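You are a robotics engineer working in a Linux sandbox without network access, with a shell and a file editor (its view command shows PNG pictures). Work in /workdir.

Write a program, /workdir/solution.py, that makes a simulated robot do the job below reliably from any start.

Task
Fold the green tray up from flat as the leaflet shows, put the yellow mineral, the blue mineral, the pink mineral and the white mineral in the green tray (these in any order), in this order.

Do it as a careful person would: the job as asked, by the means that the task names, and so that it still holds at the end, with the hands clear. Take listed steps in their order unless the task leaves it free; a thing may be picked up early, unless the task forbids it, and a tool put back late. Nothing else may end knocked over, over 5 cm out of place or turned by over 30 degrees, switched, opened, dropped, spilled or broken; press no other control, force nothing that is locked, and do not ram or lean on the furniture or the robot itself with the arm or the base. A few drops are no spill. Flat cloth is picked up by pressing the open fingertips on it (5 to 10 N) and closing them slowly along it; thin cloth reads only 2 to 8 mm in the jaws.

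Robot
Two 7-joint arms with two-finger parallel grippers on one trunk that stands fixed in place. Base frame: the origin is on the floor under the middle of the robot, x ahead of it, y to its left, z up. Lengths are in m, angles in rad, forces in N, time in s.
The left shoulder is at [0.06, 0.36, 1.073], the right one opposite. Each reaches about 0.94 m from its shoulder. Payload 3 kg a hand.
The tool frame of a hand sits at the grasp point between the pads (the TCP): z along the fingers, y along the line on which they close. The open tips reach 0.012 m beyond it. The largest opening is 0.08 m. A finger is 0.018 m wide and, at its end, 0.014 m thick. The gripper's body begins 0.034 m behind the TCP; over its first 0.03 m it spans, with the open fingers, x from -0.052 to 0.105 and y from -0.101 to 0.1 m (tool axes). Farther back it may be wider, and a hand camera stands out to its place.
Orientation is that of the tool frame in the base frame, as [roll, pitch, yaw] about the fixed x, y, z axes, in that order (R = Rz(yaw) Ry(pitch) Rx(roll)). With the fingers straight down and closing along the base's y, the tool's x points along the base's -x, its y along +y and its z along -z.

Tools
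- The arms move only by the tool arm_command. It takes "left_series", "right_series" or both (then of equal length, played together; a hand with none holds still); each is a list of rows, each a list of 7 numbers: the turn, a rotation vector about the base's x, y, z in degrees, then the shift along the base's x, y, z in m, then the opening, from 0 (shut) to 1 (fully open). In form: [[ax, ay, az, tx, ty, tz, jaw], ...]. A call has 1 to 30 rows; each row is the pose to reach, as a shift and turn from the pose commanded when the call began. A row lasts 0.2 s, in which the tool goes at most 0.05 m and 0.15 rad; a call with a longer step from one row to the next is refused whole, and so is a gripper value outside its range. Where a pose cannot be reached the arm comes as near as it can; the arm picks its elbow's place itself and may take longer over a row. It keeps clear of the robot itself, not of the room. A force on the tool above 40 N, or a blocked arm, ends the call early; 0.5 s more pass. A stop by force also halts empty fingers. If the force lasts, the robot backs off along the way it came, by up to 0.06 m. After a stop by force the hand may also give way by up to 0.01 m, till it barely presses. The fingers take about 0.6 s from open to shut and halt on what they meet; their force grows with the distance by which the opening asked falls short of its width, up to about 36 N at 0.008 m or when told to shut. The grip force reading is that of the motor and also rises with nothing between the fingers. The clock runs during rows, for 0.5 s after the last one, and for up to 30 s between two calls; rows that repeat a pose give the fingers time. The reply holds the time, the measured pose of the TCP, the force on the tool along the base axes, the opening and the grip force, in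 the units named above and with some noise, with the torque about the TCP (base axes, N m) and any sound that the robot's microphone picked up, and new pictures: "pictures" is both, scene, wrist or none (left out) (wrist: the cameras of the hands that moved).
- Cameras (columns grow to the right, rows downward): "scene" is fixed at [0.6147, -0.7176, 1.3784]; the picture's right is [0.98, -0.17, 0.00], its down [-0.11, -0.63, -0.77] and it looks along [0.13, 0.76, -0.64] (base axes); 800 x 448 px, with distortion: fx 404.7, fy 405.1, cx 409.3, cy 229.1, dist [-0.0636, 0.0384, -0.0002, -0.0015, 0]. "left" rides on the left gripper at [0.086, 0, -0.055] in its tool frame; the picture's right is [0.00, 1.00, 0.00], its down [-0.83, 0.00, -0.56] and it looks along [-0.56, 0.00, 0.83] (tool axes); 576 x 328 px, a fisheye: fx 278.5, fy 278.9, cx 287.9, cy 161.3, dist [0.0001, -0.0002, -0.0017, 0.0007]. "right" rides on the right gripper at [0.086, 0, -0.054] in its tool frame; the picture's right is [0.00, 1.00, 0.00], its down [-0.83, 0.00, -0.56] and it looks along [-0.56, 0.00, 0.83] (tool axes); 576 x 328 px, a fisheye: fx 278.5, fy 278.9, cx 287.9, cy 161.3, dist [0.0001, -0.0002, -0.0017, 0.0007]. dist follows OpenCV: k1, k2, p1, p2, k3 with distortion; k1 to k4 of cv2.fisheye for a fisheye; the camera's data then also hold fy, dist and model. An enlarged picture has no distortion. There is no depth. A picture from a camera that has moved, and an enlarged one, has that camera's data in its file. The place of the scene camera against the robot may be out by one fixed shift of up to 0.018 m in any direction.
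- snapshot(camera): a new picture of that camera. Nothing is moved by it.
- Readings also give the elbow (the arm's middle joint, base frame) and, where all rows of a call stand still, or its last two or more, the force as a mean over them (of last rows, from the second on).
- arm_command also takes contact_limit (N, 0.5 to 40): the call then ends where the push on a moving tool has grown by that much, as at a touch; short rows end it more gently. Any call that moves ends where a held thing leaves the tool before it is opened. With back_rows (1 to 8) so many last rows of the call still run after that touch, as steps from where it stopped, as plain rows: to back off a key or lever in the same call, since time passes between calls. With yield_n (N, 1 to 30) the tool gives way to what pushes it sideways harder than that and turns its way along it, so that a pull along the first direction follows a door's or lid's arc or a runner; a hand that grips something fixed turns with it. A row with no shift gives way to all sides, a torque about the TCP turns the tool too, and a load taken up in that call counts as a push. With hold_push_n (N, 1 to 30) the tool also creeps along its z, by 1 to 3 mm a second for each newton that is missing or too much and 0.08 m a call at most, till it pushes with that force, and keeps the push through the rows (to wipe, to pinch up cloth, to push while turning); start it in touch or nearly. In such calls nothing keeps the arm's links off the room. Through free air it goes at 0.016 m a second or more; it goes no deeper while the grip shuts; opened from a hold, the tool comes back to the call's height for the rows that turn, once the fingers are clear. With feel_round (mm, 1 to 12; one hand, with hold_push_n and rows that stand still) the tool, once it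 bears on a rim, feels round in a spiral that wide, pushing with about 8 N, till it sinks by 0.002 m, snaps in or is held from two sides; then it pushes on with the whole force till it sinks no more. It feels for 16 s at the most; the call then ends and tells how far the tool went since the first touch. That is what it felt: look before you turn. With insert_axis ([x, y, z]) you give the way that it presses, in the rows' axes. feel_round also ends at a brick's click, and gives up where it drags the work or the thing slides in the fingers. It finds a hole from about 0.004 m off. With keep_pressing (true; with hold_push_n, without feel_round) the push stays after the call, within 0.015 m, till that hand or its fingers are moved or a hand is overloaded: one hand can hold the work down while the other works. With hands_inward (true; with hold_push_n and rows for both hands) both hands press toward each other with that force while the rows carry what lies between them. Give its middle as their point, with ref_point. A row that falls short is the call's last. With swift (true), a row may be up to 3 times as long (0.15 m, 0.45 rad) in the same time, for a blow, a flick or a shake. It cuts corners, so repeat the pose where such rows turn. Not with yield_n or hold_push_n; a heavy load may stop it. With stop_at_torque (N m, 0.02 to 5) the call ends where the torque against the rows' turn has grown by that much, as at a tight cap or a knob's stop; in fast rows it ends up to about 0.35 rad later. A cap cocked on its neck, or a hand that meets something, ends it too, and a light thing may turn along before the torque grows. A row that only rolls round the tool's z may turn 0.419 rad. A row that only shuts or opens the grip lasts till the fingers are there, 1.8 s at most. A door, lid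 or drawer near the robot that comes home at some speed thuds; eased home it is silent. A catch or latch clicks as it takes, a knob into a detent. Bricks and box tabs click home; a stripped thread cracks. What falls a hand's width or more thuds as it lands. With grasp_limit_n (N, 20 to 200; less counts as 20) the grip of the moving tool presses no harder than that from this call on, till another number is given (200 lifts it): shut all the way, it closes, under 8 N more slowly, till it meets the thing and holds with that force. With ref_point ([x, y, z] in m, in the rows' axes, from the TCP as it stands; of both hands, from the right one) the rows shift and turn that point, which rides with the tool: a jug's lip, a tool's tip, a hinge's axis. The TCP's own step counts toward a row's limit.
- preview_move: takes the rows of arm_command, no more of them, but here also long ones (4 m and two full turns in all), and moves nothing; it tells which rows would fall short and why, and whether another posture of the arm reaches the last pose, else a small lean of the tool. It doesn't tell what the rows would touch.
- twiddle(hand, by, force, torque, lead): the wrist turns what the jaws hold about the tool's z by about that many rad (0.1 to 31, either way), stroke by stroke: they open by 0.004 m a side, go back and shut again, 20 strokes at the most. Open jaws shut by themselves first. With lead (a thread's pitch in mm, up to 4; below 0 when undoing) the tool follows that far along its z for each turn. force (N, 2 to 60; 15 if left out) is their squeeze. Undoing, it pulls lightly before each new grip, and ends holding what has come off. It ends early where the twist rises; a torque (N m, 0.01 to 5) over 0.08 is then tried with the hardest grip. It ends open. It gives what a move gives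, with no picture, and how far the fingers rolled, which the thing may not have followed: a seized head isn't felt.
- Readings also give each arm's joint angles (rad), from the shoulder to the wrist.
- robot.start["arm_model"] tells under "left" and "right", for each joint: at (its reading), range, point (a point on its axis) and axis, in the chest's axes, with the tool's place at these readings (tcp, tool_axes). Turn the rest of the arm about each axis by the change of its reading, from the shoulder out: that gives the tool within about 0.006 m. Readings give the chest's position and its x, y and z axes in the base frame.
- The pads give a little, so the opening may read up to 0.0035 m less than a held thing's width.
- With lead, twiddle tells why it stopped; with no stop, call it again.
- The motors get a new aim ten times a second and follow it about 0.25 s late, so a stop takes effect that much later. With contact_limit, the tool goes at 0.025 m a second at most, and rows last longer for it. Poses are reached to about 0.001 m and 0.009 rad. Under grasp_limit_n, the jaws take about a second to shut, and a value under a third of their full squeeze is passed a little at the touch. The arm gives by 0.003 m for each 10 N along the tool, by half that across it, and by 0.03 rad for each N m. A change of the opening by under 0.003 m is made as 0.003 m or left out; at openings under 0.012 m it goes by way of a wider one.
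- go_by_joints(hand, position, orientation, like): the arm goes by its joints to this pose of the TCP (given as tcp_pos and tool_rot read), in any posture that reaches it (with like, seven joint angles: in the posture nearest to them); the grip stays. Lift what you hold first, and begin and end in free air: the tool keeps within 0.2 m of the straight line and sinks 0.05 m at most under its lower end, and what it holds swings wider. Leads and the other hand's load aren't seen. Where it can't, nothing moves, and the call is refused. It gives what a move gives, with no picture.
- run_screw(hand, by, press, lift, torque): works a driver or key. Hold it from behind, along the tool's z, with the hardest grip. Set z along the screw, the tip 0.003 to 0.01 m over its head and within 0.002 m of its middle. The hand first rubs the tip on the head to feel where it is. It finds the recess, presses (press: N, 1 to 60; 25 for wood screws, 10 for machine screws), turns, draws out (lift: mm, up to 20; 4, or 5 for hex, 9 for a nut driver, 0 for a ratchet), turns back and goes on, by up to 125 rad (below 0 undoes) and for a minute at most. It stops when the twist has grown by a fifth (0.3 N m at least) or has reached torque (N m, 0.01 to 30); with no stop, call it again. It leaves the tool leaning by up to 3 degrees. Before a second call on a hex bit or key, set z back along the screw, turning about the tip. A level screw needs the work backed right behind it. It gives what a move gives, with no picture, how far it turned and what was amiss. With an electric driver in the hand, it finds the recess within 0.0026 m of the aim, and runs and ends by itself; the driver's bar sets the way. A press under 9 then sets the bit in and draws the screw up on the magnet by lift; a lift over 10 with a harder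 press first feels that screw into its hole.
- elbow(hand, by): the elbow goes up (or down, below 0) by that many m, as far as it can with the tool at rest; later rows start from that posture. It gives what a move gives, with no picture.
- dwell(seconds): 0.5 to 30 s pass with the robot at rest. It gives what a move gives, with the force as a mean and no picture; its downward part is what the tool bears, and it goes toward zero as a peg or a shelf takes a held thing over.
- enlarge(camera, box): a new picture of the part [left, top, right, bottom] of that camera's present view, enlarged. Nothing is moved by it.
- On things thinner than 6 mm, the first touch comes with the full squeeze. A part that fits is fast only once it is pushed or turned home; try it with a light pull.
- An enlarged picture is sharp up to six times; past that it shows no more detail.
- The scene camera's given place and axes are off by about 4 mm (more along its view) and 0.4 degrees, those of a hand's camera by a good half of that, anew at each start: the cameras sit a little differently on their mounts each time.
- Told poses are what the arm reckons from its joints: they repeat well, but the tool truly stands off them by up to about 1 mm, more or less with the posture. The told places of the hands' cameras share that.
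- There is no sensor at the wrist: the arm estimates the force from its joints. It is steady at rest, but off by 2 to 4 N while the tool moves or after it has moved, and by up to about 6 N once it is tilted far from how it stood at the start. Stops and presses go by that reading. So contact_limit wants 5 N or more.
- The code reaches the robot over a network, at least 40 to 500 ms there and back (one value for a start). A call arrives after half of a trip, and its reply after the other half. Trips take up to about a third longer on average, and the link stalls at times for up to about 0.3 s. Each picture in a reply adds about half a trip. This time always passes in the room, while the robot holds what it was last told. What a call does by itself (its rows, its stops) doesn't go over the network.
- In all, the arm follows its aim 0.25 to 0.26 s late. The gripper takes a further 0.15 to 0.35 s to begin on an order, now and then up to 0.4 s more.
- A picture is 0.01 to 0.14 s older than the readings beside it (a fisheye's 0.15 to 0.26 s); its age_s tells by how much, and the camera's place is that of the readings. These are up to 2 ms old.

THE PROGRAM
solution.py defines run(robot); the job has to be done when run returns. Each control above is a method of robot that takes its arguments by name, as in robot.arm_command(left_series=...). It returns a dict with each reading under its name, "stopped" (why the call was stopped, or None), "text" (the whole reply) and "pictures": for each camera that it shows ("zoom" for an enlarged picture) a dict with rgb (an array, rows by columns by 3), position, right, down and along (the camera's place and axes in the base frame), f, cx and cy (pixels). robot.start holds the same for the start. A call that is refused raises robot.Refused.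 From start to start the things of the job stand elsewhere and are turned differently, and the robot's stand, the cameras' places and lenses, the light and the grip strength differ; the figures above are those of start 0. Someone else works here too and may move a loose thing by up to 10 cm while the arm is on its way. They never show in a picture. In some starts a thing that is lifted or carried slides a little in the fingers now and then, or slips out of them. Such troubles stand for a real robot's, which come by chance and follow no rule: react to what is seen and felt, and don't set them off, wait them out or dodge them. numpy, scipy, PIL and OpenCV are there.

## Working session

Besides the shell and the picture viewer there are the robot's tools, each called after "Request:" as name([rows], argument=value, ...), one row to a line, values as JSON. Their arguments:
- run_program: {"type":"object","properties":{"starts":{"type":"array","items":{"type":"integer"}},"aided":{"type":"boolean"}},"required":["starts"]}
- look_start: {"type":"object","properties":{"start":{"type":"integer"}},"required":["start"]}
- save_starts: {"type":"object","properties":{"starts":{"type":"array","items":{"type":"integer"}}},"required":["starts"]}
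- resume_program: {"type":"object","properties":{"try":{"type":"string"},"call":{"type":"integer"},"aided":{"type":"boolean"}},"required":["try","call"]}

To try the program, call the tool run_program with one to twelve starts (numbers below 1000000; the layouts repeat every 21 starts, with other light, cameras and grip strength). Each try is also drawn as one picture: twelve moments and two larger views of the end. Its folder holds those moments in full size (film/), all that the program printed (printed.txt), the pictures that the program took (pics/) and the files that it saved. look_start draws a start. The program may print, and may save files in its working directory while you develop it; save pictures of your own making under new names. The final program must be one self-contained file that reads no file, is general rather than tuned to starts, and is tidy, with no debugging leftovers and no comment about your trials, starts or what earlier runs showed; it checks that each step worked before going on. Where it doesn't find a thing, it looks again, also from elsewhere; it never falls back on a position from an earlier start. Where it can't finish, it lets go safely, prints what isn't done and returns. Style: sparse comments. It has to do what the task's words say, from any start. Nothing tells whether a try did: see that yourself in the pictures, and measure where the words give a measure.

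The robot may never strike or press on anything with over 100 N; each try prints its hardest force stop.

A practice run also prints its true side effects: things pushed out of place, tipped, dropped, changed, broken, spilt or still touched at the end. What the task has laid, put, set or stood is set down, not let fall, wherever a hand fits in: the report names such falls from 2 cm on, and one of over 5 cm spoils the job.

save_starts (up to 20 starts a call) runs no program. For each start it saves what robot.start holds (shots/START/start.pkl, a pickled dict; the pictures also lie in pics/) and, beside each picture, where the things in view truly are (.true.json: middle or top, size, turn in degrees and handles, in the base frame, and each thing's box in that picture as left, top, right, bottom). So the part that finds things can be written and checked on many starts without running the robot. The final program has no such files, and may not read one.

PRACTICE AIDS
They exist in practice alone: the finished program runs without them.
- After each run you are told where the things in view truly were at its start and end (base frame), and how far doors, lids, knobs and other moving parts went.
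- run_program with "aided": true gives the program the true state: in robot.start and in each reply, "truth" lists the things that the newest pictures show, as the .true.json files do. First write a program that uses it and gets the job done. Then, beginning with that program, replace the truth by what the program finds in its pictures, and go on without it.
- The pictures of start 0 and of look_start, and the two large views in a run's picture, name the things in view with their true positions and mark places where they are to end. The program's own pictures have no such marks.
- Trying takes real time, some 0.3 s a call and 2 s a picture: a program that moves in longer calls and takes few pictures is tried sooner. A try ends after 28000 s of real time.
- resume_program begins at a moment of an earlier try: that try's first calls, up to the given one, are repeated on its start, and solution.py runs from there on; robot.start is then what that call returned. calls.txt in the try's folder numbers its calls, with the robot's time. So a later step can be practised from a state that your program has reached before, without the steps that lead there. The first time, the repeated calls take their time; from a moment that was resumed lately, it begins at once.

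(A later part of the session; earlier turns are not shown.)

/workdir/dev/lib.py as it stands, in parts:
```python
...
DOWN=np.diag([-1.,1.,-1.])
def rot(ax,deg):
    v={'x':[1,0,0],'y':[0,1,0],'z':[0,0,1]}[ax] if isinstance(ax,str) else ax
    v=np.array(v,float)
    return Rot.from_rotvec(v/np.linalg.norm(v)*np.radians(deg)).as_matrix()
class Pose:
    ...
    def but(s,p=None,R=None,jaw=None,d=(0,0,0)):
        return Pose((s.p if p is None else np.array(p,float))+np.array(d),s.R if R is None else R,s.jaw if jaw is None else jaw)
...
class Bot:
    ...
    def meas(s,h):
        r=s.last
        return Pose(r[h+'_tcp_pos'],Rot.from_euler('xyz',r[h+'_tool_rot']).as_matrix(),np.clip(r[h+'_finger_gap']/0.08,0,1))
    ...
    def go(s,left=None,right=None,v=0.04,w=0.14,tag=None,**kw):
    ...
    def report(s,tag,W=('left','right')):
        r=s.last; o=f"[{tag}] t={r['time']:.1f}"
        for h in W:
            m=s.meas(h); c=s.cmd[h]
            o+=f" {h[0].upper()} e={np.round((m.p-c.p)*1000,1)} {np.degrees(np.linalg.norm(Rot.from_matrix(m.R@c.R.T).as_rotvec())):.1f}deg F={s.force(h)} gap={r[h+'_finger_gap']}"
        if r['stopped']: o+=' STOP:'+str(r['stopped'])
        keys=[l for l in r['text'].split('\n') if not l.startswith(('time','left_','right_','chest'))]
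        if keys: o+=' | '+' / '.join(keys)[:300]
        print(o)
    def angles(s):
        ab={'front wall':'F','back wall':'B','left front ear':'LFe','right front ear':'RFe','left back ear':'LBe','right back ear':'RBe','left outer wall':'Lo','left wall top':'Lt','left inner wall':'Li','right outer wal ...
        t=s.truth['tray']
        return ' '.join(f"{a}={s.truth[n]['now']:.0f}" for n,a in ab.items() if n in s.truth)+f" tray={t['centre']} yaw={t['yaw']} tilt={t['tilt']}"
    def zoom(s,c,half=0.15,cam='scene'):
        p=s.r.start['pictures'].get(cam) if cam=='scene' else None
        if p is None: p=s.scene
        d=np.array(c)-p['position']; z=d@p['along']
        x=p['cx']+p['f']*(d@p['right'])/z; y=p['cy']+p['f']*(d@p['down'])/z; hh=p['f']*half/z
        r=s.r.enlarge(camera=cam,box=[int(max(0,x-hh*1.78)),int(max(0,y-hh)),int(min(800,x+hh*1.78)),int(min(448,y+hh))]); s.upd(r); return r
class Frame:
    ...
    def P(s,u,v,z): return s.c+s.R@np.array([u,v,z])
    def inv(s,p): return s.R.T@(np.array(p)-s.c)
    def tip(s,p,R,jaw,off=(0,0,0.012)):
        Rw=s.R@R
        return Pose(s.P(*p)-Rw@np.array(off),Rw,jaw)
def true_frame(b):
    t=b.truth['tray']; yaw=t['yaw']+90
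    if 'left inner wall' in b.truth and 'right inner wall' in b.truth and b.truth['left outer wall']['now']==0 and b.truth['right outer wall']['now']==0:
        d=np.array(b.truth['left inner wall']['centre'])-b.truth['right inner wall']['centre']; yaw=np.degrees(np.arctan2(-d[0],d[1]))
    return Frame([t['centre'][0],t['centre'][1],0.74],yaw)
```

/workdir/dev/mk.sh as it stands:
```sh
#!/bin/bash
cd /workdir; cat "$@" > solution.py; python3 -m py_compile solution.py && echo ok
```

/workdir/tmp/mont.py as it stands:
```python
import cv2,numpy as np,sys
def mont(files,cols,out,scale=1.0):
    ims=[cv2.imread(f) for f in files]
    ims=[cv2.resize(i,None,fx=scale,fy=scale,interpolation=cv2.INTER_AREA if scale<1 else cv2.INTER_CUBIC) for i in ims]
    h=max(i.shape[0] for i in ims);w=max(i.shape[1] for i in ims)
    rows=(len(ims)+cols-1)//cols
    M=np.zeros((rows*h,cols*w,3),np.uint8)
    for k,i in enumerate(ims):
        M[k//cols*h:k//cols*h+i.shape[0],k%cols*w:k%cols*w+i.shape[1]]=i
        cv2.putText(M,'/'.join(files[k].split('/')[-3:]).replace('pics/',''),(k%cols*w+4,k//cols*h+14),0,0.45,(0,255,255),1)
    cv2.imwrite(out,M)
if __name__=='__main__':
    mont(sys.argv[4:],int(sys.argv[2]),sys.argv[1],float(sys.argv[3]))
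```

View /workdir/tmp/m1.png

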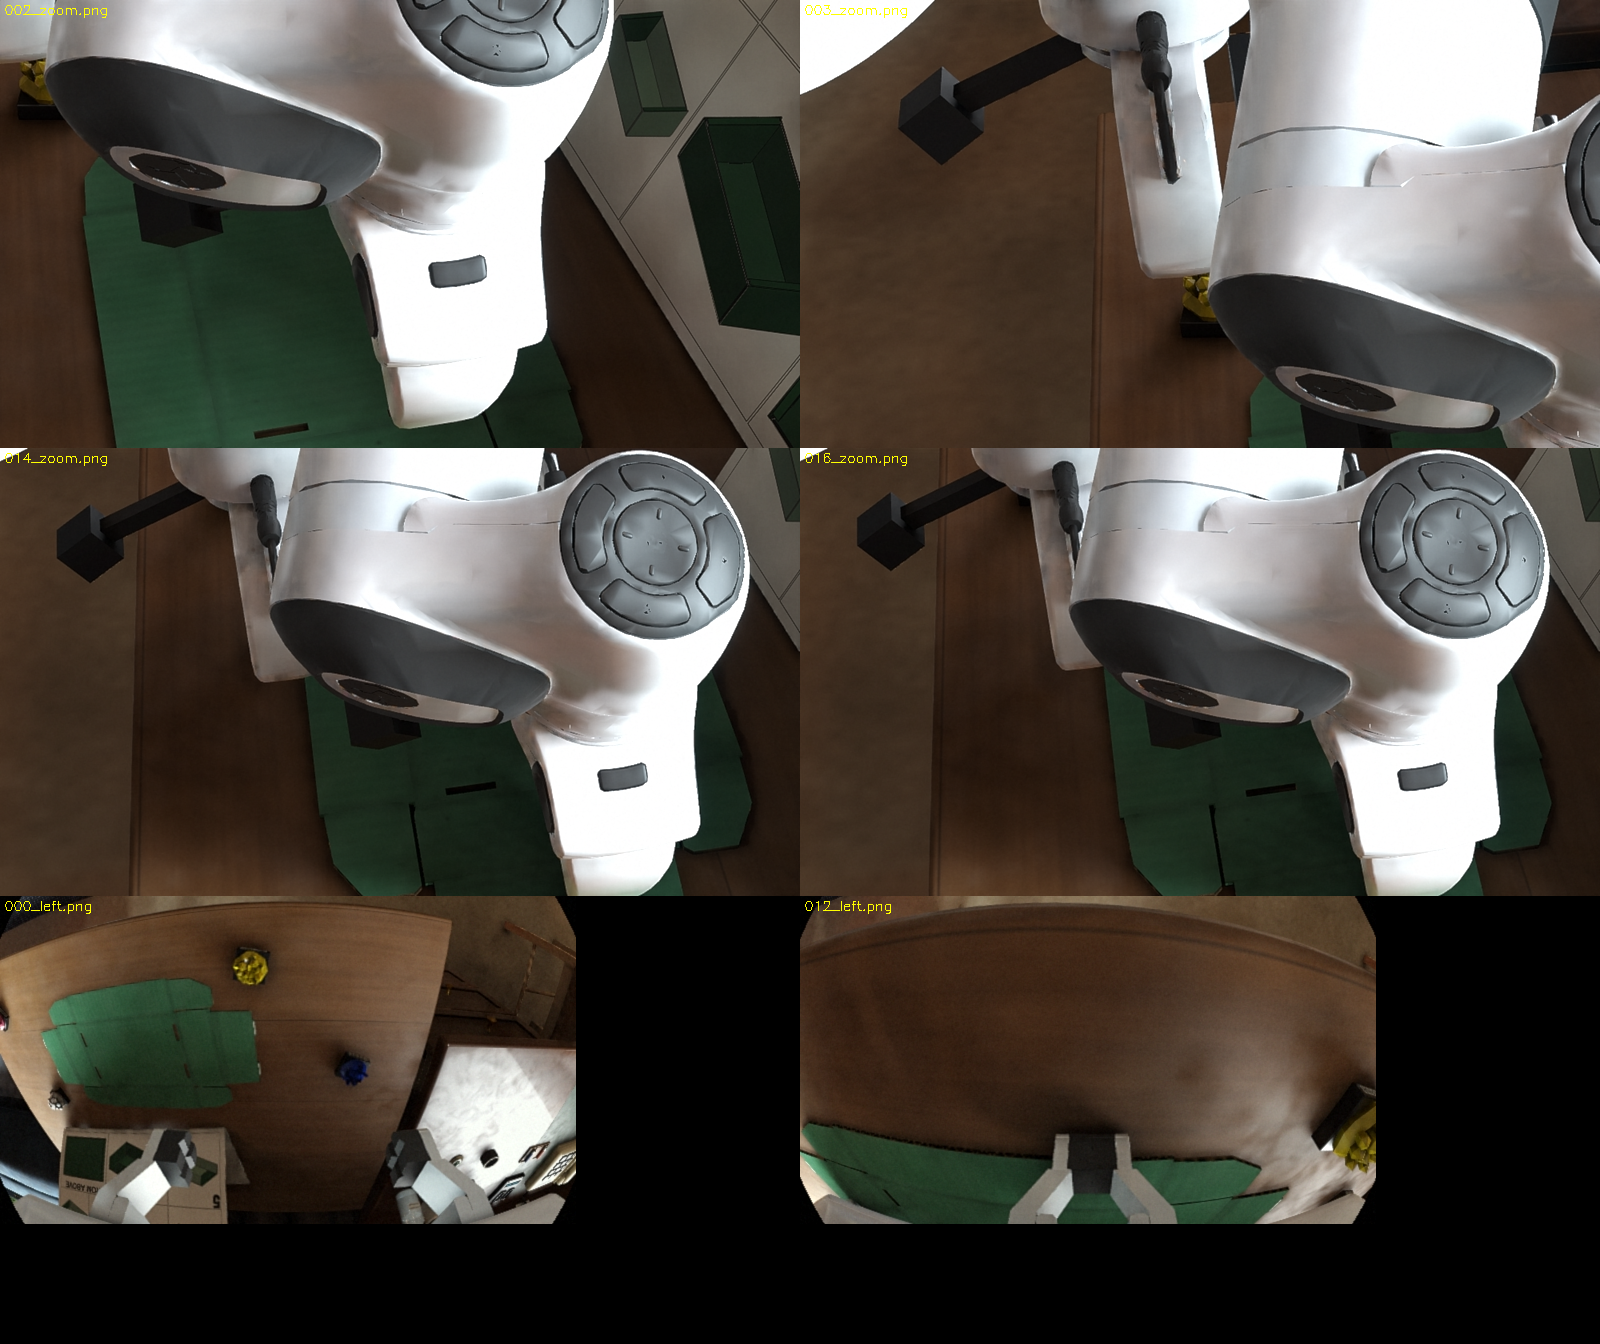

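```bash
cd /workdir; python3 - <<'E'
import re
s=open('dev/lib.py').read()
s=s.replace("""        if r['stopped']: o+=' STOP:'+str(r['stopped'])
        keys=[l for l in r['text'].split('\\n') if not l.startswith(('time','left_','right_','chest'))]""","""        if r['stopped']: o+=' STOP:'+str(r['stopped'])[:75]
        keys=[l for l in r['text'].split('\\n') if not l.startswith(('time','left_','right_','chest','left joints','right joints','stopped'))]""")
s=s.replace("gap={r[h+'_finger_gap']}\"","g={r[h+'_finger_gap']}\"")
open('dev/lib.py','w').write(s)
E
cat > dev/e1.py <<'E'
def run(robot):
    b=Bot(robot); T=true_frame(b); print(T.c,T.yaw)
    Rr=rot('x',35)@rot('z',-90)@DOWN
    b.go(right=T.tip((0.0,-0.03,0.1),Rr,0.6),left=T.tip((-0.125,0.06,0.15),DOWN,0),tag='over')
    b.go(right=T.tip((0.0,-0.03,0.02),Rr,0.6),tag='near')
    r=b.go(right=T.tip((0.0,-0.03,-0.005),Rr,0.6),contact_limit=6,tag='touch'); print(T.inv(b.meas('right').p))
    b.go(right=b.cmd['right'].but(d=(0,0,-0.005)),tag='press'); print(T.inv(b.meas('right').p))
    b.go(left=T.tip((-0.125,0.06,0.01),DOWN,0),tag='near')
    b.go(left=T.tip((-0.125,0.06,0.0003),DOWN,0),tag='up'); print(T.inv(b.meas('left').p))
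    r=b.go(left=T.tip((-0.11,0.06,0.0003),DOWN,0),contact_limit=5,v=0.002,tag='edge',pictures='wrist'); print(T.inv(b.meas('left').p)); print(b.angles())
    p0=T.inv(b.cmd['left'].p+b.cmd['left'].R@[0,0,0.012]); p0[0]+=0.002
    for a in (0,5,10,20,30,45,60,75,90):
        A=np.radians(a); Lw=0.048
        r=b.go(left=T.tip((p0[0]+Lw*(1-np.cos(A)),0.06,p0[2]+min(0.025,Lw*np.sin(A))),DOWN,0),v=0.003,tag=f'arc{a}')
        print(b.angles(), 'truth' in r)
        if a in (10,45,90): b.zoom(T.P(-0.06,0,0.02),0.12); print(b.angles())
    b.go(left=b.cmd['left'].but(d=T.R@[-0.06,0,0.0]),tag='away')
    b.zoom(T.P(-0.06,0,0.02),0.12); print(b.angles())
    robot.dwell(seconds=10)
    b.zoom(T.P(-0.06,0,0.02),0.12); print(b.angles())
E
dev/mk.sh dev/lib.py dev/e1.py
```

```text
ok
```

Request:
run_program(starts=[14], aided=true)

```text
start 14: the program ran to its end; ended at 35 s after 23 calls; force stops 0; side effects: sp tray is still touched; picture: runs/004_start14/film.png
truly, at the start (base frame, m): green tray middle [0.672, -0.039, 0.741], turned -73.0 degrees; yellow mineral middle [0.603, 0.219, 0.758], turned -82.0 degrees; green tray inside top [0.676, -0.038, 0.743], turned -73.0 degrees; blue mineral middle [0.743, 0.212, 0.759], turned -125.0 degrees; pink mineral middle [0.615, -0.33, 0.759], turned -72.0 degrees; white mineral middle [0.759, -0.366, 0.759], turned -46.0 degrees; green tray left inner wall middle [0.623, 0.126, 0.741], turned to 0.0 degrees (shut 90.0, open 0.0); green tray right front ear middle [0.625, -0.175, 0.741], turned to 0.0 degrees (shut 90.0, open 0.0); green tray left wall top middle [0.631, 0.1, 0.741], turned to 0.0 degrees (shut 90.0, open 0.0); green tray left outer wall middle [0.639, 0.074, 0.741], turned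 to 0.0 degrees (shut 90.0, open 0.0); green tray left back ear middle [0.72, 0.097, 0.741], turned to 0.0 degrees (shut 90.0, open 0.0); green tray right inner wall middle [0.721, -0.204, 0.741], turned to 0.0 degrees (shut 90.0, open 0.0); green tray right wall top middle [0.714, -0.178, 0.741], turned to 0.0 degrees (shut 90.0, open 0.0); green tray right outer wall middle [0.706, -0.152, 0.741], turned to 0.0 degrees (shut 90.0, open 0.0); green tray front wall middle [0.59, -0.063, 0.741], turned to 0.0 degrees (shut 90.0, open 0.0); green tray left front ear middle [0.558, 0.049, 0.741], turned to 0.0 degrees (shut 90.0, open 0.0)
truly, at the end (base frame, m): green tray middle [0.678, -0.039, 0.741], turned -76.0 degrees; yellow mineral middle [0.603, 0.219, 0.758], turned -82.0 degrees; green tray inside top [0.682, -0.038, 0.743], turned -76.0 degrees; blue mineral middle [0.743, 0.212, 0.759], turned -125.0 degrees; white mineral middle [0.759, -0.366, 0.759], turned -46.0 degrees; green tray front wall middle [0.595, -0.06, 0.742], turned to 1.4 degrees (shut 90.0, open 0.0); green tray left front ear middle [0.568, 0.054, 0.742], turned to 0.0 degrees (shut 90.0, open 0.0); green tray right outer wall middle [0.707, -0.153, 0.742], turned to 0.0 degrees (shut 90.0, open 0.0); green tray back wall middle [0.761, -0.019, 0.742], turned to 0.0 degrees (shut 90.0, open 0.0); green tray right wall top middle [0.713, -0.18, 0.742], turned to -0.0 degrees (shut 90.0, open 0.0); green tray right front ear middle [0.625, -0.173, 0.742], turned to 0.0 degrees (shut 90.0, open 0.0); green tray right inner wall middle [0.72, -0.206, 0.742], turned to -0.0 degrees (shut 90.0, open 0.0); green tray left outer wall middle [0.65, 0.075, 0.742], turned to 0.0 degrees (shut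 90.0, open 0.0); green tray left wall top middle [0.643, 0.101, 0.742], turned to -0.0 degrees (shut 90.0, open 0.0); green tray left back ear middle [0.732, 0.094, 0.742], turned to 0.0 degrees (shut 90.0, open 0.0); green tray left inner wall middle [0.637, 0.127, 0.742], turned to -0.0 degrees (shut 90.0, open 0.0)
truly, parts that move: green tray left inner wall turns from 90 (shut) to 0 (open) degrees: 0 at the start, 0 to 0 on the way, -0 at the end; green tray right front ear turns from 90 (shut) to 0 (open) degrees: 0 at the start, 0 to 0 on the way, 0 at the end; green tray left wall top turns from 90 (shut) to 0 (open) degrees: 0 at the start, 0 to 0 on the way, -0 at the end; green tray left outer wall turns from 90 (shut) to 0 (open) degrees: 0 at the start, 0 to 0 on the way, 0 at the end; green tray left back ear turns from 90 (shut) to 0 (open) degrees: 0 at the start, 0 to 0 on the way, 0 at the end; green tray right inner wall turns from 90 (shut) to 0 (open) degrees: 0 at the start, 0 to 0 on the way, -0 at the end; green tray right wall top turns from 90 (shut) to 0 (open) degrees: 0 at the start, 0 to 0 on the way, -0 at the end; green tray right outer wall turns from 90 (shut) to 0 (open) degrees: 0 at the start, 0 to 0 on the way, 0 at the end
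1.2  0.2  0.4] g=0.0
[-0.1252  0.0607  0.013 ]
[edge] t=11.0 L e=[-1.7 -0.7  0.6] 0.3deg F=[-4.9  0.2  1.4] g=0.0
[-0.1118  0.0598  0.0129]
F=-0 B=0 LFe=0 RFe=0 LBe=0 RBe=0 Lo=0 Lt=-0 Li=0 Ro=0 Rt=-0 Ri=-0 tray=[0.677, -0.039, 0.741] yaw=-75.0 tilt=0
[arc0] t=11.9 L e=[-2.3 -0.5  0.6] 0.3deg F=[-5.4  0.4  1.4] g=0.0
F=-0 B=0 LFe=0 RFe=0 LBe=0 RBe=0 Lo=0 Lt=-0 Li=0 Ro=0 Rt=-0 Ri=-0 tray=[0.678, -0.039, 0.741] yaw=-76.0 tilt=0 True
[arc5] t=12.9 L e=[-1.7 -0.5 -0.8] 0.3deg F=[-4.6 -0.6 -0.5] g=0.0
F=2 B=0 LFe=0 RFe=0 LBe=0 RBe=0 Lo=0 Lt=-0 Li=0 Ro=0 Rt=-0 Ri=-0 tray=[0.678, -0.039, 0.741] yaw=-76.0 tilt=0 True
[arc10] t=14.0 L e=[-0.2 -0.2  0.5] 0.2deg F=[-0.9  0.3 -1. ] g=0.0
F=1 B=0 LFe=0 RFe=0 LBe=0 RBe=0 Lo=0 Lt=-0 Li=0 Ro=0 Rt=-0 Ri=-0 tray=[0.678, -0.039, 0.741] yaw=-76.0 tilt=0 True
F=1 B=0 LFe=0 RFe=0 LBe=0 RBe=0 Lo=0 Lt=-0 Li=0 Ro=0 Rt=-0 Ri=-0 tray=[0.678, -0.039, 0.741] yaw=-76.0 tilt=0
[arc20] t=15.5 L e=[-0.2  0.4  0.5] 0.2deg F=[-0.5  0.8 -0.3] g=0.0
F=1 B=0 LFe=0 RFe=0 LBe=0 RBe=0 Lo=0 Lt=-0 Li=0 Ro=0 Rt=-0 Ri=-0 tray=[0.678, -0.039, 0.741] yaw=-76.0 tilt=0 True
[arc30] t=16.7 L e=[-0.1  1.   0.3] 0.2deg F=[0.2 0.9 0. ] g=0.0
F=1 B=0 LFe=0 RFe=0 LBe=0 RBe=0 Lo=0 Lt=-0 Li=0 Ro=0 Rt=-0 Ri=-0 tray=[0.678, -0.039, 0.741] yaw=-76.0 tilt=0 True
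[arc45] t=18.0 L e=[-0.1  0.6  0.6] 0.2deg F=[-0.3  1.1  0. ] g=0.0
F=1 B=0 LFe=0 RFe=0 LBe=0 RBe=0 Lo=0 Lt=-0 Li=0 Ro=0 Rt=-0 Ri=-0 tray=[0.678, -0.039, 0.741] yaw=-76.0 tilt=0 True
F=1 B=0 LFe=0 RFe=0 LBe=0 RBe=0 Lo=0 Lt=-0 Li=0 Ro=0 Rt=-0 Ri=-0 tray=[0.678, -0.039, 0.741] yaw=-76.0 tilt=0
[arc60] t=19.7 L e=[0.1 0.7 0.6] 0.2deg F=[0.2 1.  0.1] g=0.0
F=1 B=0 LFe=0 RFe=0 LBe=0 RBe=0 Lo=0 Lt=-0 Li=0 Ro=0 Rt=-0 Ri=-0 tray=[0.678, -0.039, 0.741] yaw=-76.0 tilt=0 True
[arc75] t=21.1 L e=[-0.4  0.5  0.8] 0.2deg F=[0.  0.9 0.9] g=0.0
F=1 B=0 LFe=0 RFe=0 LBe=0 RBe=0 Lo=0 Lt=-0 Li=0 Ro=0 Rt=-0 Ri=-0 tray=[0.678, -0.039, 0.741] yaw=-76.0 tilt=0 True
[arc90] t=22.8 L e=[0.2 0.4 0.7] 0.2deg F=[-0.3  0.1  1.1] g=0.0
F=1 B=0 LFe=0 RFe=0 LBe=0 RBe=0 Lo=0 Lt=-0 Li=-0 Ro=0 Rt=-0 Ri=-0 tray=[0.678, -0.039, 0.741] yaw=-76.0 tilt=0 True
F=1 B=0 LFe=0 RFe=0 LBe=0 RBe=0 Lo=0 Lt=-0 Li=-0 Ro=0 Rt=-0 Ri=-0 tray=[0.678, -0.039, 0.741] yaw=-76.0 tilt=0
[away] t=24.1 L e=[0.  0.8 0. ] 0.2deg F=[-0.7  1.2  1.6] g=0.0
F=1 B=0 LFe=0 RFe=0 LBe=0 RBe=0 Lo=0 Lt=-0 Li=-0 Ro=0 Rt=-0 Ri=-0 tray=[0.678, -0.039, 0.741] yaw=-76.0 tilt=0
F=1 B=0 LFe=0 RFe=0 LBe=0 RBe=0 Lo=0 Lt=-0 Li=-0 Ro=0 Rt=-0 Ri=-0 tray=[0.678, -0.039, 0.741] yaw=-76.0 tilt=0
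```

```bash
cd /workdir; head -12 runs/004_start14/printed.txt; cd runs/004_start14/pics;  python3 /workdir/tmp/mont.py /workdir/tmp/m1.png 2 0.9 $(ls *zoom*.png | head -2) $(ls *_left.png | tail -1) ../film/06*
```

```text
[ 0.672 -0.039  0.74 ] 16.539824001228926
[over] t=2.8 L e=[-0.3  0.2  0. ] 0.0deg F=[-0.3  1.1 -0.2] g=0.0 R e=[0.3 0.5 0.8] 0.4deg F=[ 0.1 -0.6  0.6] g=0.048
[near] t=4.0 R e=[-0.2  0.5 -0.4] 0.3deg F=[-0.5 -0.7 -0.9] g=0.048
[touch] t=5.5 R e=[0. 0. 0.] 0.0deg F=[-0.5  0.4  0.3] g=0.048 STOP:stopped in row 1 (right hand): the force on the tool changed by as much as 
[ 0.0002 -0.0369  0.0179]
[press] t=6.4 R e=[0.5 0.3 4.7] 0.2deg F=[-4.  -1.1 10.1] g=0.0479
[ 0.0008 -0.0367  0.0176]
[near] t=7.8 L e=[ 0.  -0.   0.7] 0.2deg F=[-0.8  0.6  0.4] g=0.0
[up] t=8.7 L e=[-0.4  0.6  0.7] 0.2deg F=[-1.2  0.2  0.4] g=0.0
[-0.1252  0.0607  0.013 ]
[edge] t=11.0 L e=[-1.7 -0.7  0.6] 0.3deg F=[-4.9  0.2  1.4] g=0.0
[-0.1118  0.0598  0.0129]
```

View /workdir/tmp/m1.png

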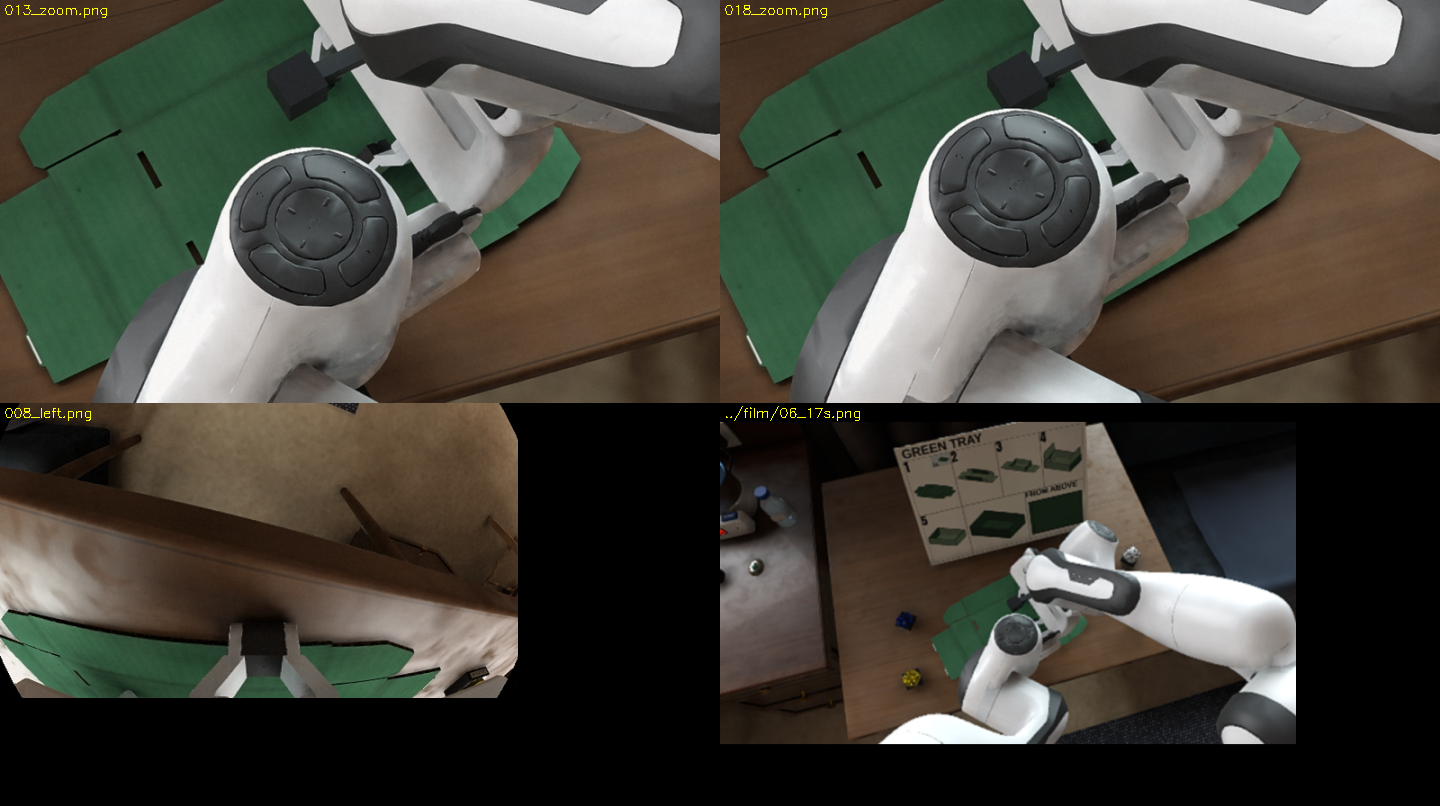

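```bash
cd /workdir; cat > dev/e1.py <<'E'
def run(robot):
    b=Bot(robot); T=true_frame(b); print(T.c,T.yaw)
    R0=rot('z',-90)@DOWN   # tool x=+v, tool y=+u
    print(R0)
    def pose(uA,zA,gap,tilt):
        R=rot('y',tilt)@R0
        return T.tip((uA,0,zA),R,gap/0.08,off=(0,gap/2+0.005,0.012))
    b.go(right=pose(-0.04,0.05,0.07,-2),left=b.cmd['left'].but(d=(-0.05,0.1,0)),tag='over')
    b.go(right=pose(-0.04,0.008,0.07,-2),tag='near')
    b.go(right=pose(-0.04,-0.003,0.07,-2),v=0.003,tag='press',pictures='wrist'); print(b.angles())
    for g in (0.066,0.062,0.058,0.055):
        b.go(right=pose(-0.04-(0.07-g)/2,-0.003,g,-2),tag=f'g{g}'); print(b.angles())
    for t in (0,2,5,10,15,20):
        b.go(right=pose(-0.0475,-0.003,0.055,t),w=0.02,tag=f't{t}',pictures='wrist' if t in(5,20) else 'none'); print(b.angles())
    b.go(right=pose(-0.0475,-0.003,0.08,20),tag=f'open',pictures='wrist'); print(b.angles())
    b.go(right=pose(-0.0475,0.1,0.08,20),tag=f'up',pictures='both'); print(b.angles())
    robot.dwell(seconds=10)
    b.zoom(T.P(-0.06,0,0.02),0.12); print(b.angles())
E
dev/mk.sh dev/lib.py dev/e1.py
```

```text
ok
```

Request:
run_program(starts=[14], aided=true)

```text
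start 14: the program ran to its end; ended at 32 s after 17 calls; force stops 0; side effects: none; picture: runs/005_start14/film.png
truly, at the start (base frame, m): green tray middle [0.672, -0.039, 0.741], turned -73.0 degrees; yellow mineral middle [0.603, 0.219, 0.758], turned -82.0 degrees; green tray inside top [0.676, -0.038, 0.743], turned -73.0 degrees; blue mineral middle [0.743, 0.212, 0.759], turned -125.0 degrees; pink mineral middle [0.615, -0.33, 0.759], turned -72.0 degrees; white mineral middle [0.759, -0.366, 0.759], turned -46.0 degrees; green tray left inner wall middle [0.623, 0.126, 0.741], turned to 0.0 degrees (shut 90.0, open 0.0); green tray right front ear middle [0.625, -0.175, 0.741], turned to 0.0 degrees (shut 90.0, open 0.0); green tray left wall top middle [0.631, 0.1, 0.741], turned to 0.0 degrees (shut 90.0, open 0.0); green tray left outer wall middle [0.639, 0.074, 0.741], turned to 0.0 degrees (shut 90.0, open 0.0); green tray left back ear middle [0.72, 0.097, 0.741], turned to 0.0 degrees (shut 90.0, open 0.0); green tray right inner wall middle [0.721, -0.204, 0.741], turned to 0.0 degrees (shut 90.0, open 0.0); green tray right wall top middle [0.714, -0.178, 0.741], turned to 0.0 degrees (shut 90.0, open 0.0); green tray right outer wall middle [0.706, -0.152, 0.741], turned to 0.0 degrees (shut 90.0, open 0.0); green tray front wall middle [0.59, -0.063, 0.741], turned to 0.0 degrees (shut 90.0, open 0.0); green tray left front ear middle [0.558, 0.049, 0.741], turned to 0.0 degrees (shut 90.0, open 0.0)
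truly, at the end (base frame, m): green tray middle [0.675, -0.038, 0.741], turned -73.0 degrees; yellow mineral middle [0.603, 0.219, 0.758], turned -82.0 degrees; green tray inside top [0.679, -0.037, 0.743], turned -73.0 degrees; blue mineral middle [0.743, 0.212, 0.759], turned -125.0 degrees; pink mineral middle [0.615, -0.33, 0.759], turned -72.0 degrees; white mineral middle [0.759, -0.366, 0.759], turned -46.0 degrees; green tray front wall middle [0.593, -0.062, 0.742], turned to 1.3 degrees (shut 90.0, open 0.0); green tray left front ear middle [0.561, 0.05, 0.742], turned to 0.0 degrees (shut 90.0, open 0.0); green tray right front ear middle [0.628, -0.174, 0.742], turned to 0.0 degrees (shut 90.0, open 0.0); green tray left outer wall middle [0.642, 0.075, 0.742], turned to 0.1 degrees (shut 90.0, open 0.0); green tray right outer wall middle [0.709, -0.151, 0.742], turned to 0.0 degrees (shut 90.0, open 0.0); green tray left wall top middle [0.634, 0.101, 0.742], turned to 0.0 degrees (shut 90.0, open 0.0); green tray right wall top middle [0.716, -0.177, 0.742], turned to -0.0 degrees (shut 90.0, open 0.0); green tray back wall middle [0.757, -0.014, 0.742], turned to 0.0 degrees (shut 90.0, open 0.0); green tray left inner wall middle [0.626, 0.127, 0.742], turned to 0.0 degrees (shut 90.0, open 0.0); green tray right inner wall middle [0.724, -0.203, 0.742], turned to -0.0 degrees (shut 90.0, open 0.0)
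truly, parts that move: green tray left inner wall turns from 90 (shut) to 0 (open) degrees: 0 at the start, 0 to 0 on the way, 0 at the end; green tray right front ear turns from 90 (shut) to 0 (open) degrees: 0 at the start, 0 to 0 on the way, 0 at the end; green tray left wall top turns from 90 (shut) to 0 (open) degrees: 0 at the start, 0 to 0 on the way, 0 at the end; green tray left outer wall turns from 90 (shut) to 0 (open) degrees: 0 at the start, 0 to 0.1 on the way, 0.1 at the end; green tray left back ear turns from 90 (shut) to 0 (open) degrees: 0 at the start, 0 to 0 on the way, 0 at the end; green tray right inner wall turns from 90 (shut) to 0 (open) degrees: 0 at the start, 0 to 0 on the way, -0 at the end; green tray right wall top turns from 90 (shut) to 0 (open) degrees: 0 at the start, 0 to 0 on the way, -0 at the end; green tray right outer wall turns from 90 (shut) to 0 (open) degrees: 0 at the start, 0 to 0 on the way, 0 at the end
 t=2.6 L e=[-0.1  0.7 -0.6] 0.0deg F=[-0.6  1.5 -0.9] g=0.08 R e=[ 0.2  0.6 -0.4] 0.3deg F=[ 1.6 -0.3  0.3] g=0.0701
[near] t=3.7 R e=[-0.5  0.3  0.3] 0.2deg F=[ 0.  -0.6  0.8] g=0.0701
[press] t=5.1 R e=[-0.1  0.2  6.1] 0.1deg F=[-4.7 -4.7 13.2] g=0.0702
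F=0 B=-0 LFe=0 RFe=0 LBe=0 Lo=0 Lt=-0 Li=-0 Ro=0 Rt=-0 Ri=-0 tray=[0.672, -0.039, 0.741] yaw=-73.0 tilt=0
[g0.066] t=6.5 R e=[0.8 0.7 5.9] 0.1deg F=[-2.7 -3.1 12.3] g=0.0665
F=0 B=-0 LFe=0 RFe=0 LBe=0 Lo=0 Lt=-0 Li=-0 Ro=0 Rt=-0 Ri=-0 tray=[0.672, -0.039, 0.741] yaw=-73.0 tilt=0
[g0.062] t=7.5 R e=[1.4 0.9 6.1] 0.0deg F=[-3.1 -2.3 10.6] g=0.0628
F=0 B=-0 LFe=0 RFe=0 LBe=0 Lo=0 Lt=-0 Li=-0 Ro=0 Rt=-0 Ri=-0 tray=[0.672, -0.039, 0.741] yaw=-73.0 tilt=0
[g0.058] t=8.8 R e=[1.5 1.  6. ] 0.3deg F=[-1.8 -2.1 11.1] g=0.058
F=0 B=0 LFe=0 RFe=0 LBe=0 Lo=0 Lt=0 Li=0 Ro=0 Rt=-0 Ri=0 tray=[0.674, -0.038, 0.741] yaw=-74.0 tilt=0
[g0.055] t=10.1 R e=[1.9 1.2 6. ] 0.3deg F=[-1.8 -1.6 10.6] g=0.0555
F=0 B=0 LFe=0 RFe=0 LBe=0 Lo=0 Lt=0 Li=0 Ro=0 Rt=-0 Ri=-0 tray=[0.676, -0.038, 0.742] yaw=-74.0 tilt=0
[t0] t=11.2 R e=[1.6 1.3 5.4] 0.9deg F=[-0.7 -3.2 10.4] g=0.0554
F=2 B=0 LFe=0 RFe=0 LBe=0 Lo=0 Lt=0 Li=0 Ro=0 Rt=-0 Ri=-0 tray=[0.676, -0.038, 0.741] yaw=-74.0 tilt=0
[t2] t=12.2 R e=[1.7 1.  5.1] 1.1deg F=[ 0.3 -3.4 11.3] g=0.0554
F=2 B=0 LFe=0 RFe=0 LBe=0 Lo=0 Lt=0 Li=0 Ro=0 Rt=-0 Ri=-0 tray=[0.676, -0.038, 0.741] yaw=-74.0 tilt=0
[t5] t=13.5 R e=[1.8 1.1 5.4] 1.0deg F=[ 0.9 -0.1  9.3] g=0.055
F=1 B=0 LFe=0 RFe=0 LBe=0 Lo=0 Lt=0 Li=0 Ro=0 Rt=-0 Ri=-0 tray=[0.676, -0.038, 0.741] yaw=-74.0 tilt=0
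[t10] t=15.2 R e=[2.  1.1 5.7] 1.2deg F=[-0.6  0.8  9.3] g=0.0548
F=1 B=0 LFe=0 RFe=0 LBe=0 Lo=0 Lt=0 Li=0 Ro=0 Rt=-0 Ri=-0 tray=[0.676, -0.038, 0.741] yaw=-74.0 tilt=0
[t15] t=16.9 R e=[2.3 1.2 6.2] 1.1deg F=[ 0.1 -0.2 11.2] g=0.0544
F=1 B=0 LFe=0 RFe=0 LBe=0 Lo=0 Lt=0 Li=0 Ro=0 Rt=-0 Ri=-0 tray=[0.676, -0.038, 0.741] yaw=-74.0 tilt=0
[t20] t=18.5 R e=[2.4 1.3 6.8] 1.3deg F=[-1.2  0.7 12.9] g=0.0541
F=1 B=0 LFe=0 RFe=0 LBe=0 Lo=0 Lt=0 Li=0 Ro=0 Rt=-0 Ri=-0 tray=[0.676, -0.038, 0.741] yaw=-74.0 tilt=0
[open] t=19.9 R e=[1.3 1.1 5.9] 1.5deg F=[-4.6 -0.5 14.4] g=0.0786
F=1 B=0 LFe=0 RFe=0 LBe=0 Lo=0 Lt=0 Li=0 Ro=0 Rt=-0 Ri=-0 tray=[0.675, -0.038, 0.741] yaw=-74.0 tilt=0
[up] t=21.3 R e=[0.5 0.4 0.3] 0.3deg F=[ 2.1 -0.9 -0.1] g=0.08
F=1 B=0 LFe=0 RFe=0 LBe=0 Lo=0 Lt=0 Li=0 Ro=0 Rt=-0 Ri=-0 tray=[0.675, -0.038, 0.741] yaw=-73.0 tilt=0
F=1 B=0 LFe=0 RFe=0 LBe=0 Lo=0 Lt=0 Li=0 Ro=0 Rt=-0 Ri=-0 tray=[0.675, -0.038, 0.741] yaw=-73.0 tilt=0
```

```bash
cd /workdir; cd runs/005_start14/pics;  python3 /workdir/tmp/mont.py /workdir/tmp/m1.png 2 1.5 $(ls *_right.png | tail -5 | head -4)
```

```text
(no output)
```

View /workdir/tmp/m1.png

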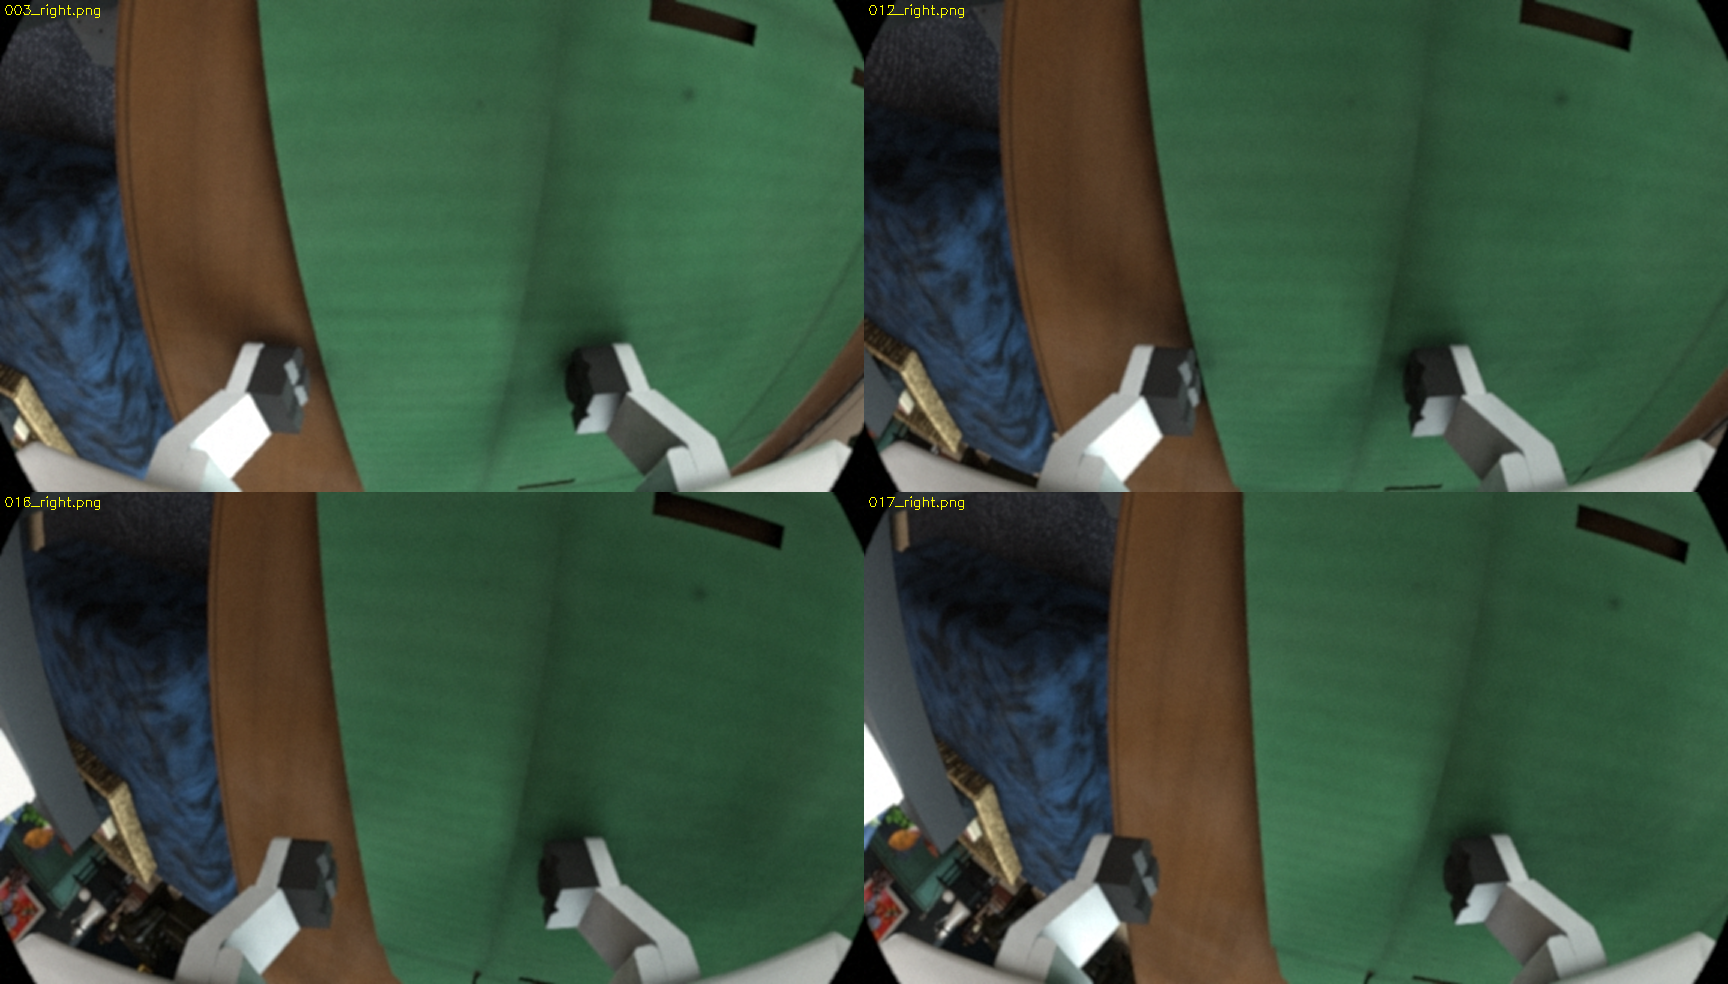

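```bash
cd /workdir; cat > dev/e1.py <<'E'
def run(robot):
    b=Bot(robot); T=true_frame(b); print(T.c,T.yaw)
    R0=rot('z',-90)@DOWN   # tool x=+v, tool y=+u
    def pose(uA,zA,gap,tilt,jaw=None):
        R=rot('y',tilt)@R0
        return T.tip((uA,0,zA),R,gap/0.08 if jaw is None else jaw,off=(0,gap/2+0.005,0.012))
    b.go(right=pose(-0.035,0.05,0.074,-2),left=b.cmd['left'].but(d=(-0.05,0.1,0)))
    b.go(right=pose(-0.035,0.008,0.074,-2))
    b.go(right=pose(-0.035,-0.011,0.074,-2),v=0.003,tag='press'); print(b.angles())
    b.go(right=pose(-0.035,-0.011,0.074,-2,0.066/0.08),tag='g',pictures='wrist'); print(b.angles())
    for t,g in ((1,0.063),(4,0.06),(8,0.057),(14,0.054),(20,0.051)):
        b.go(right=pose(-0.035,-0.011,0.074,t,g/0.08),w=0.02,tag=f't{t}',pictures='wrist' if t in(4,20) else 'none'); print(b.angles())
    b.go(right=pose(-0.035,-0.011,0.074,20),tag=f'open',pictures='wrist'); print(b.angles())
    b.go(right=pose(-0.035,0.1,0.08,20),tag=f'up'); print(b.angles())
    robot.dwell(seconds=10)
    b.zoom(T.P(-0.06,0,0.02),0.12); print(b.angles())
E
dev/mk.sh dev/lib.py dev/e1.py
```

```text
ok
```

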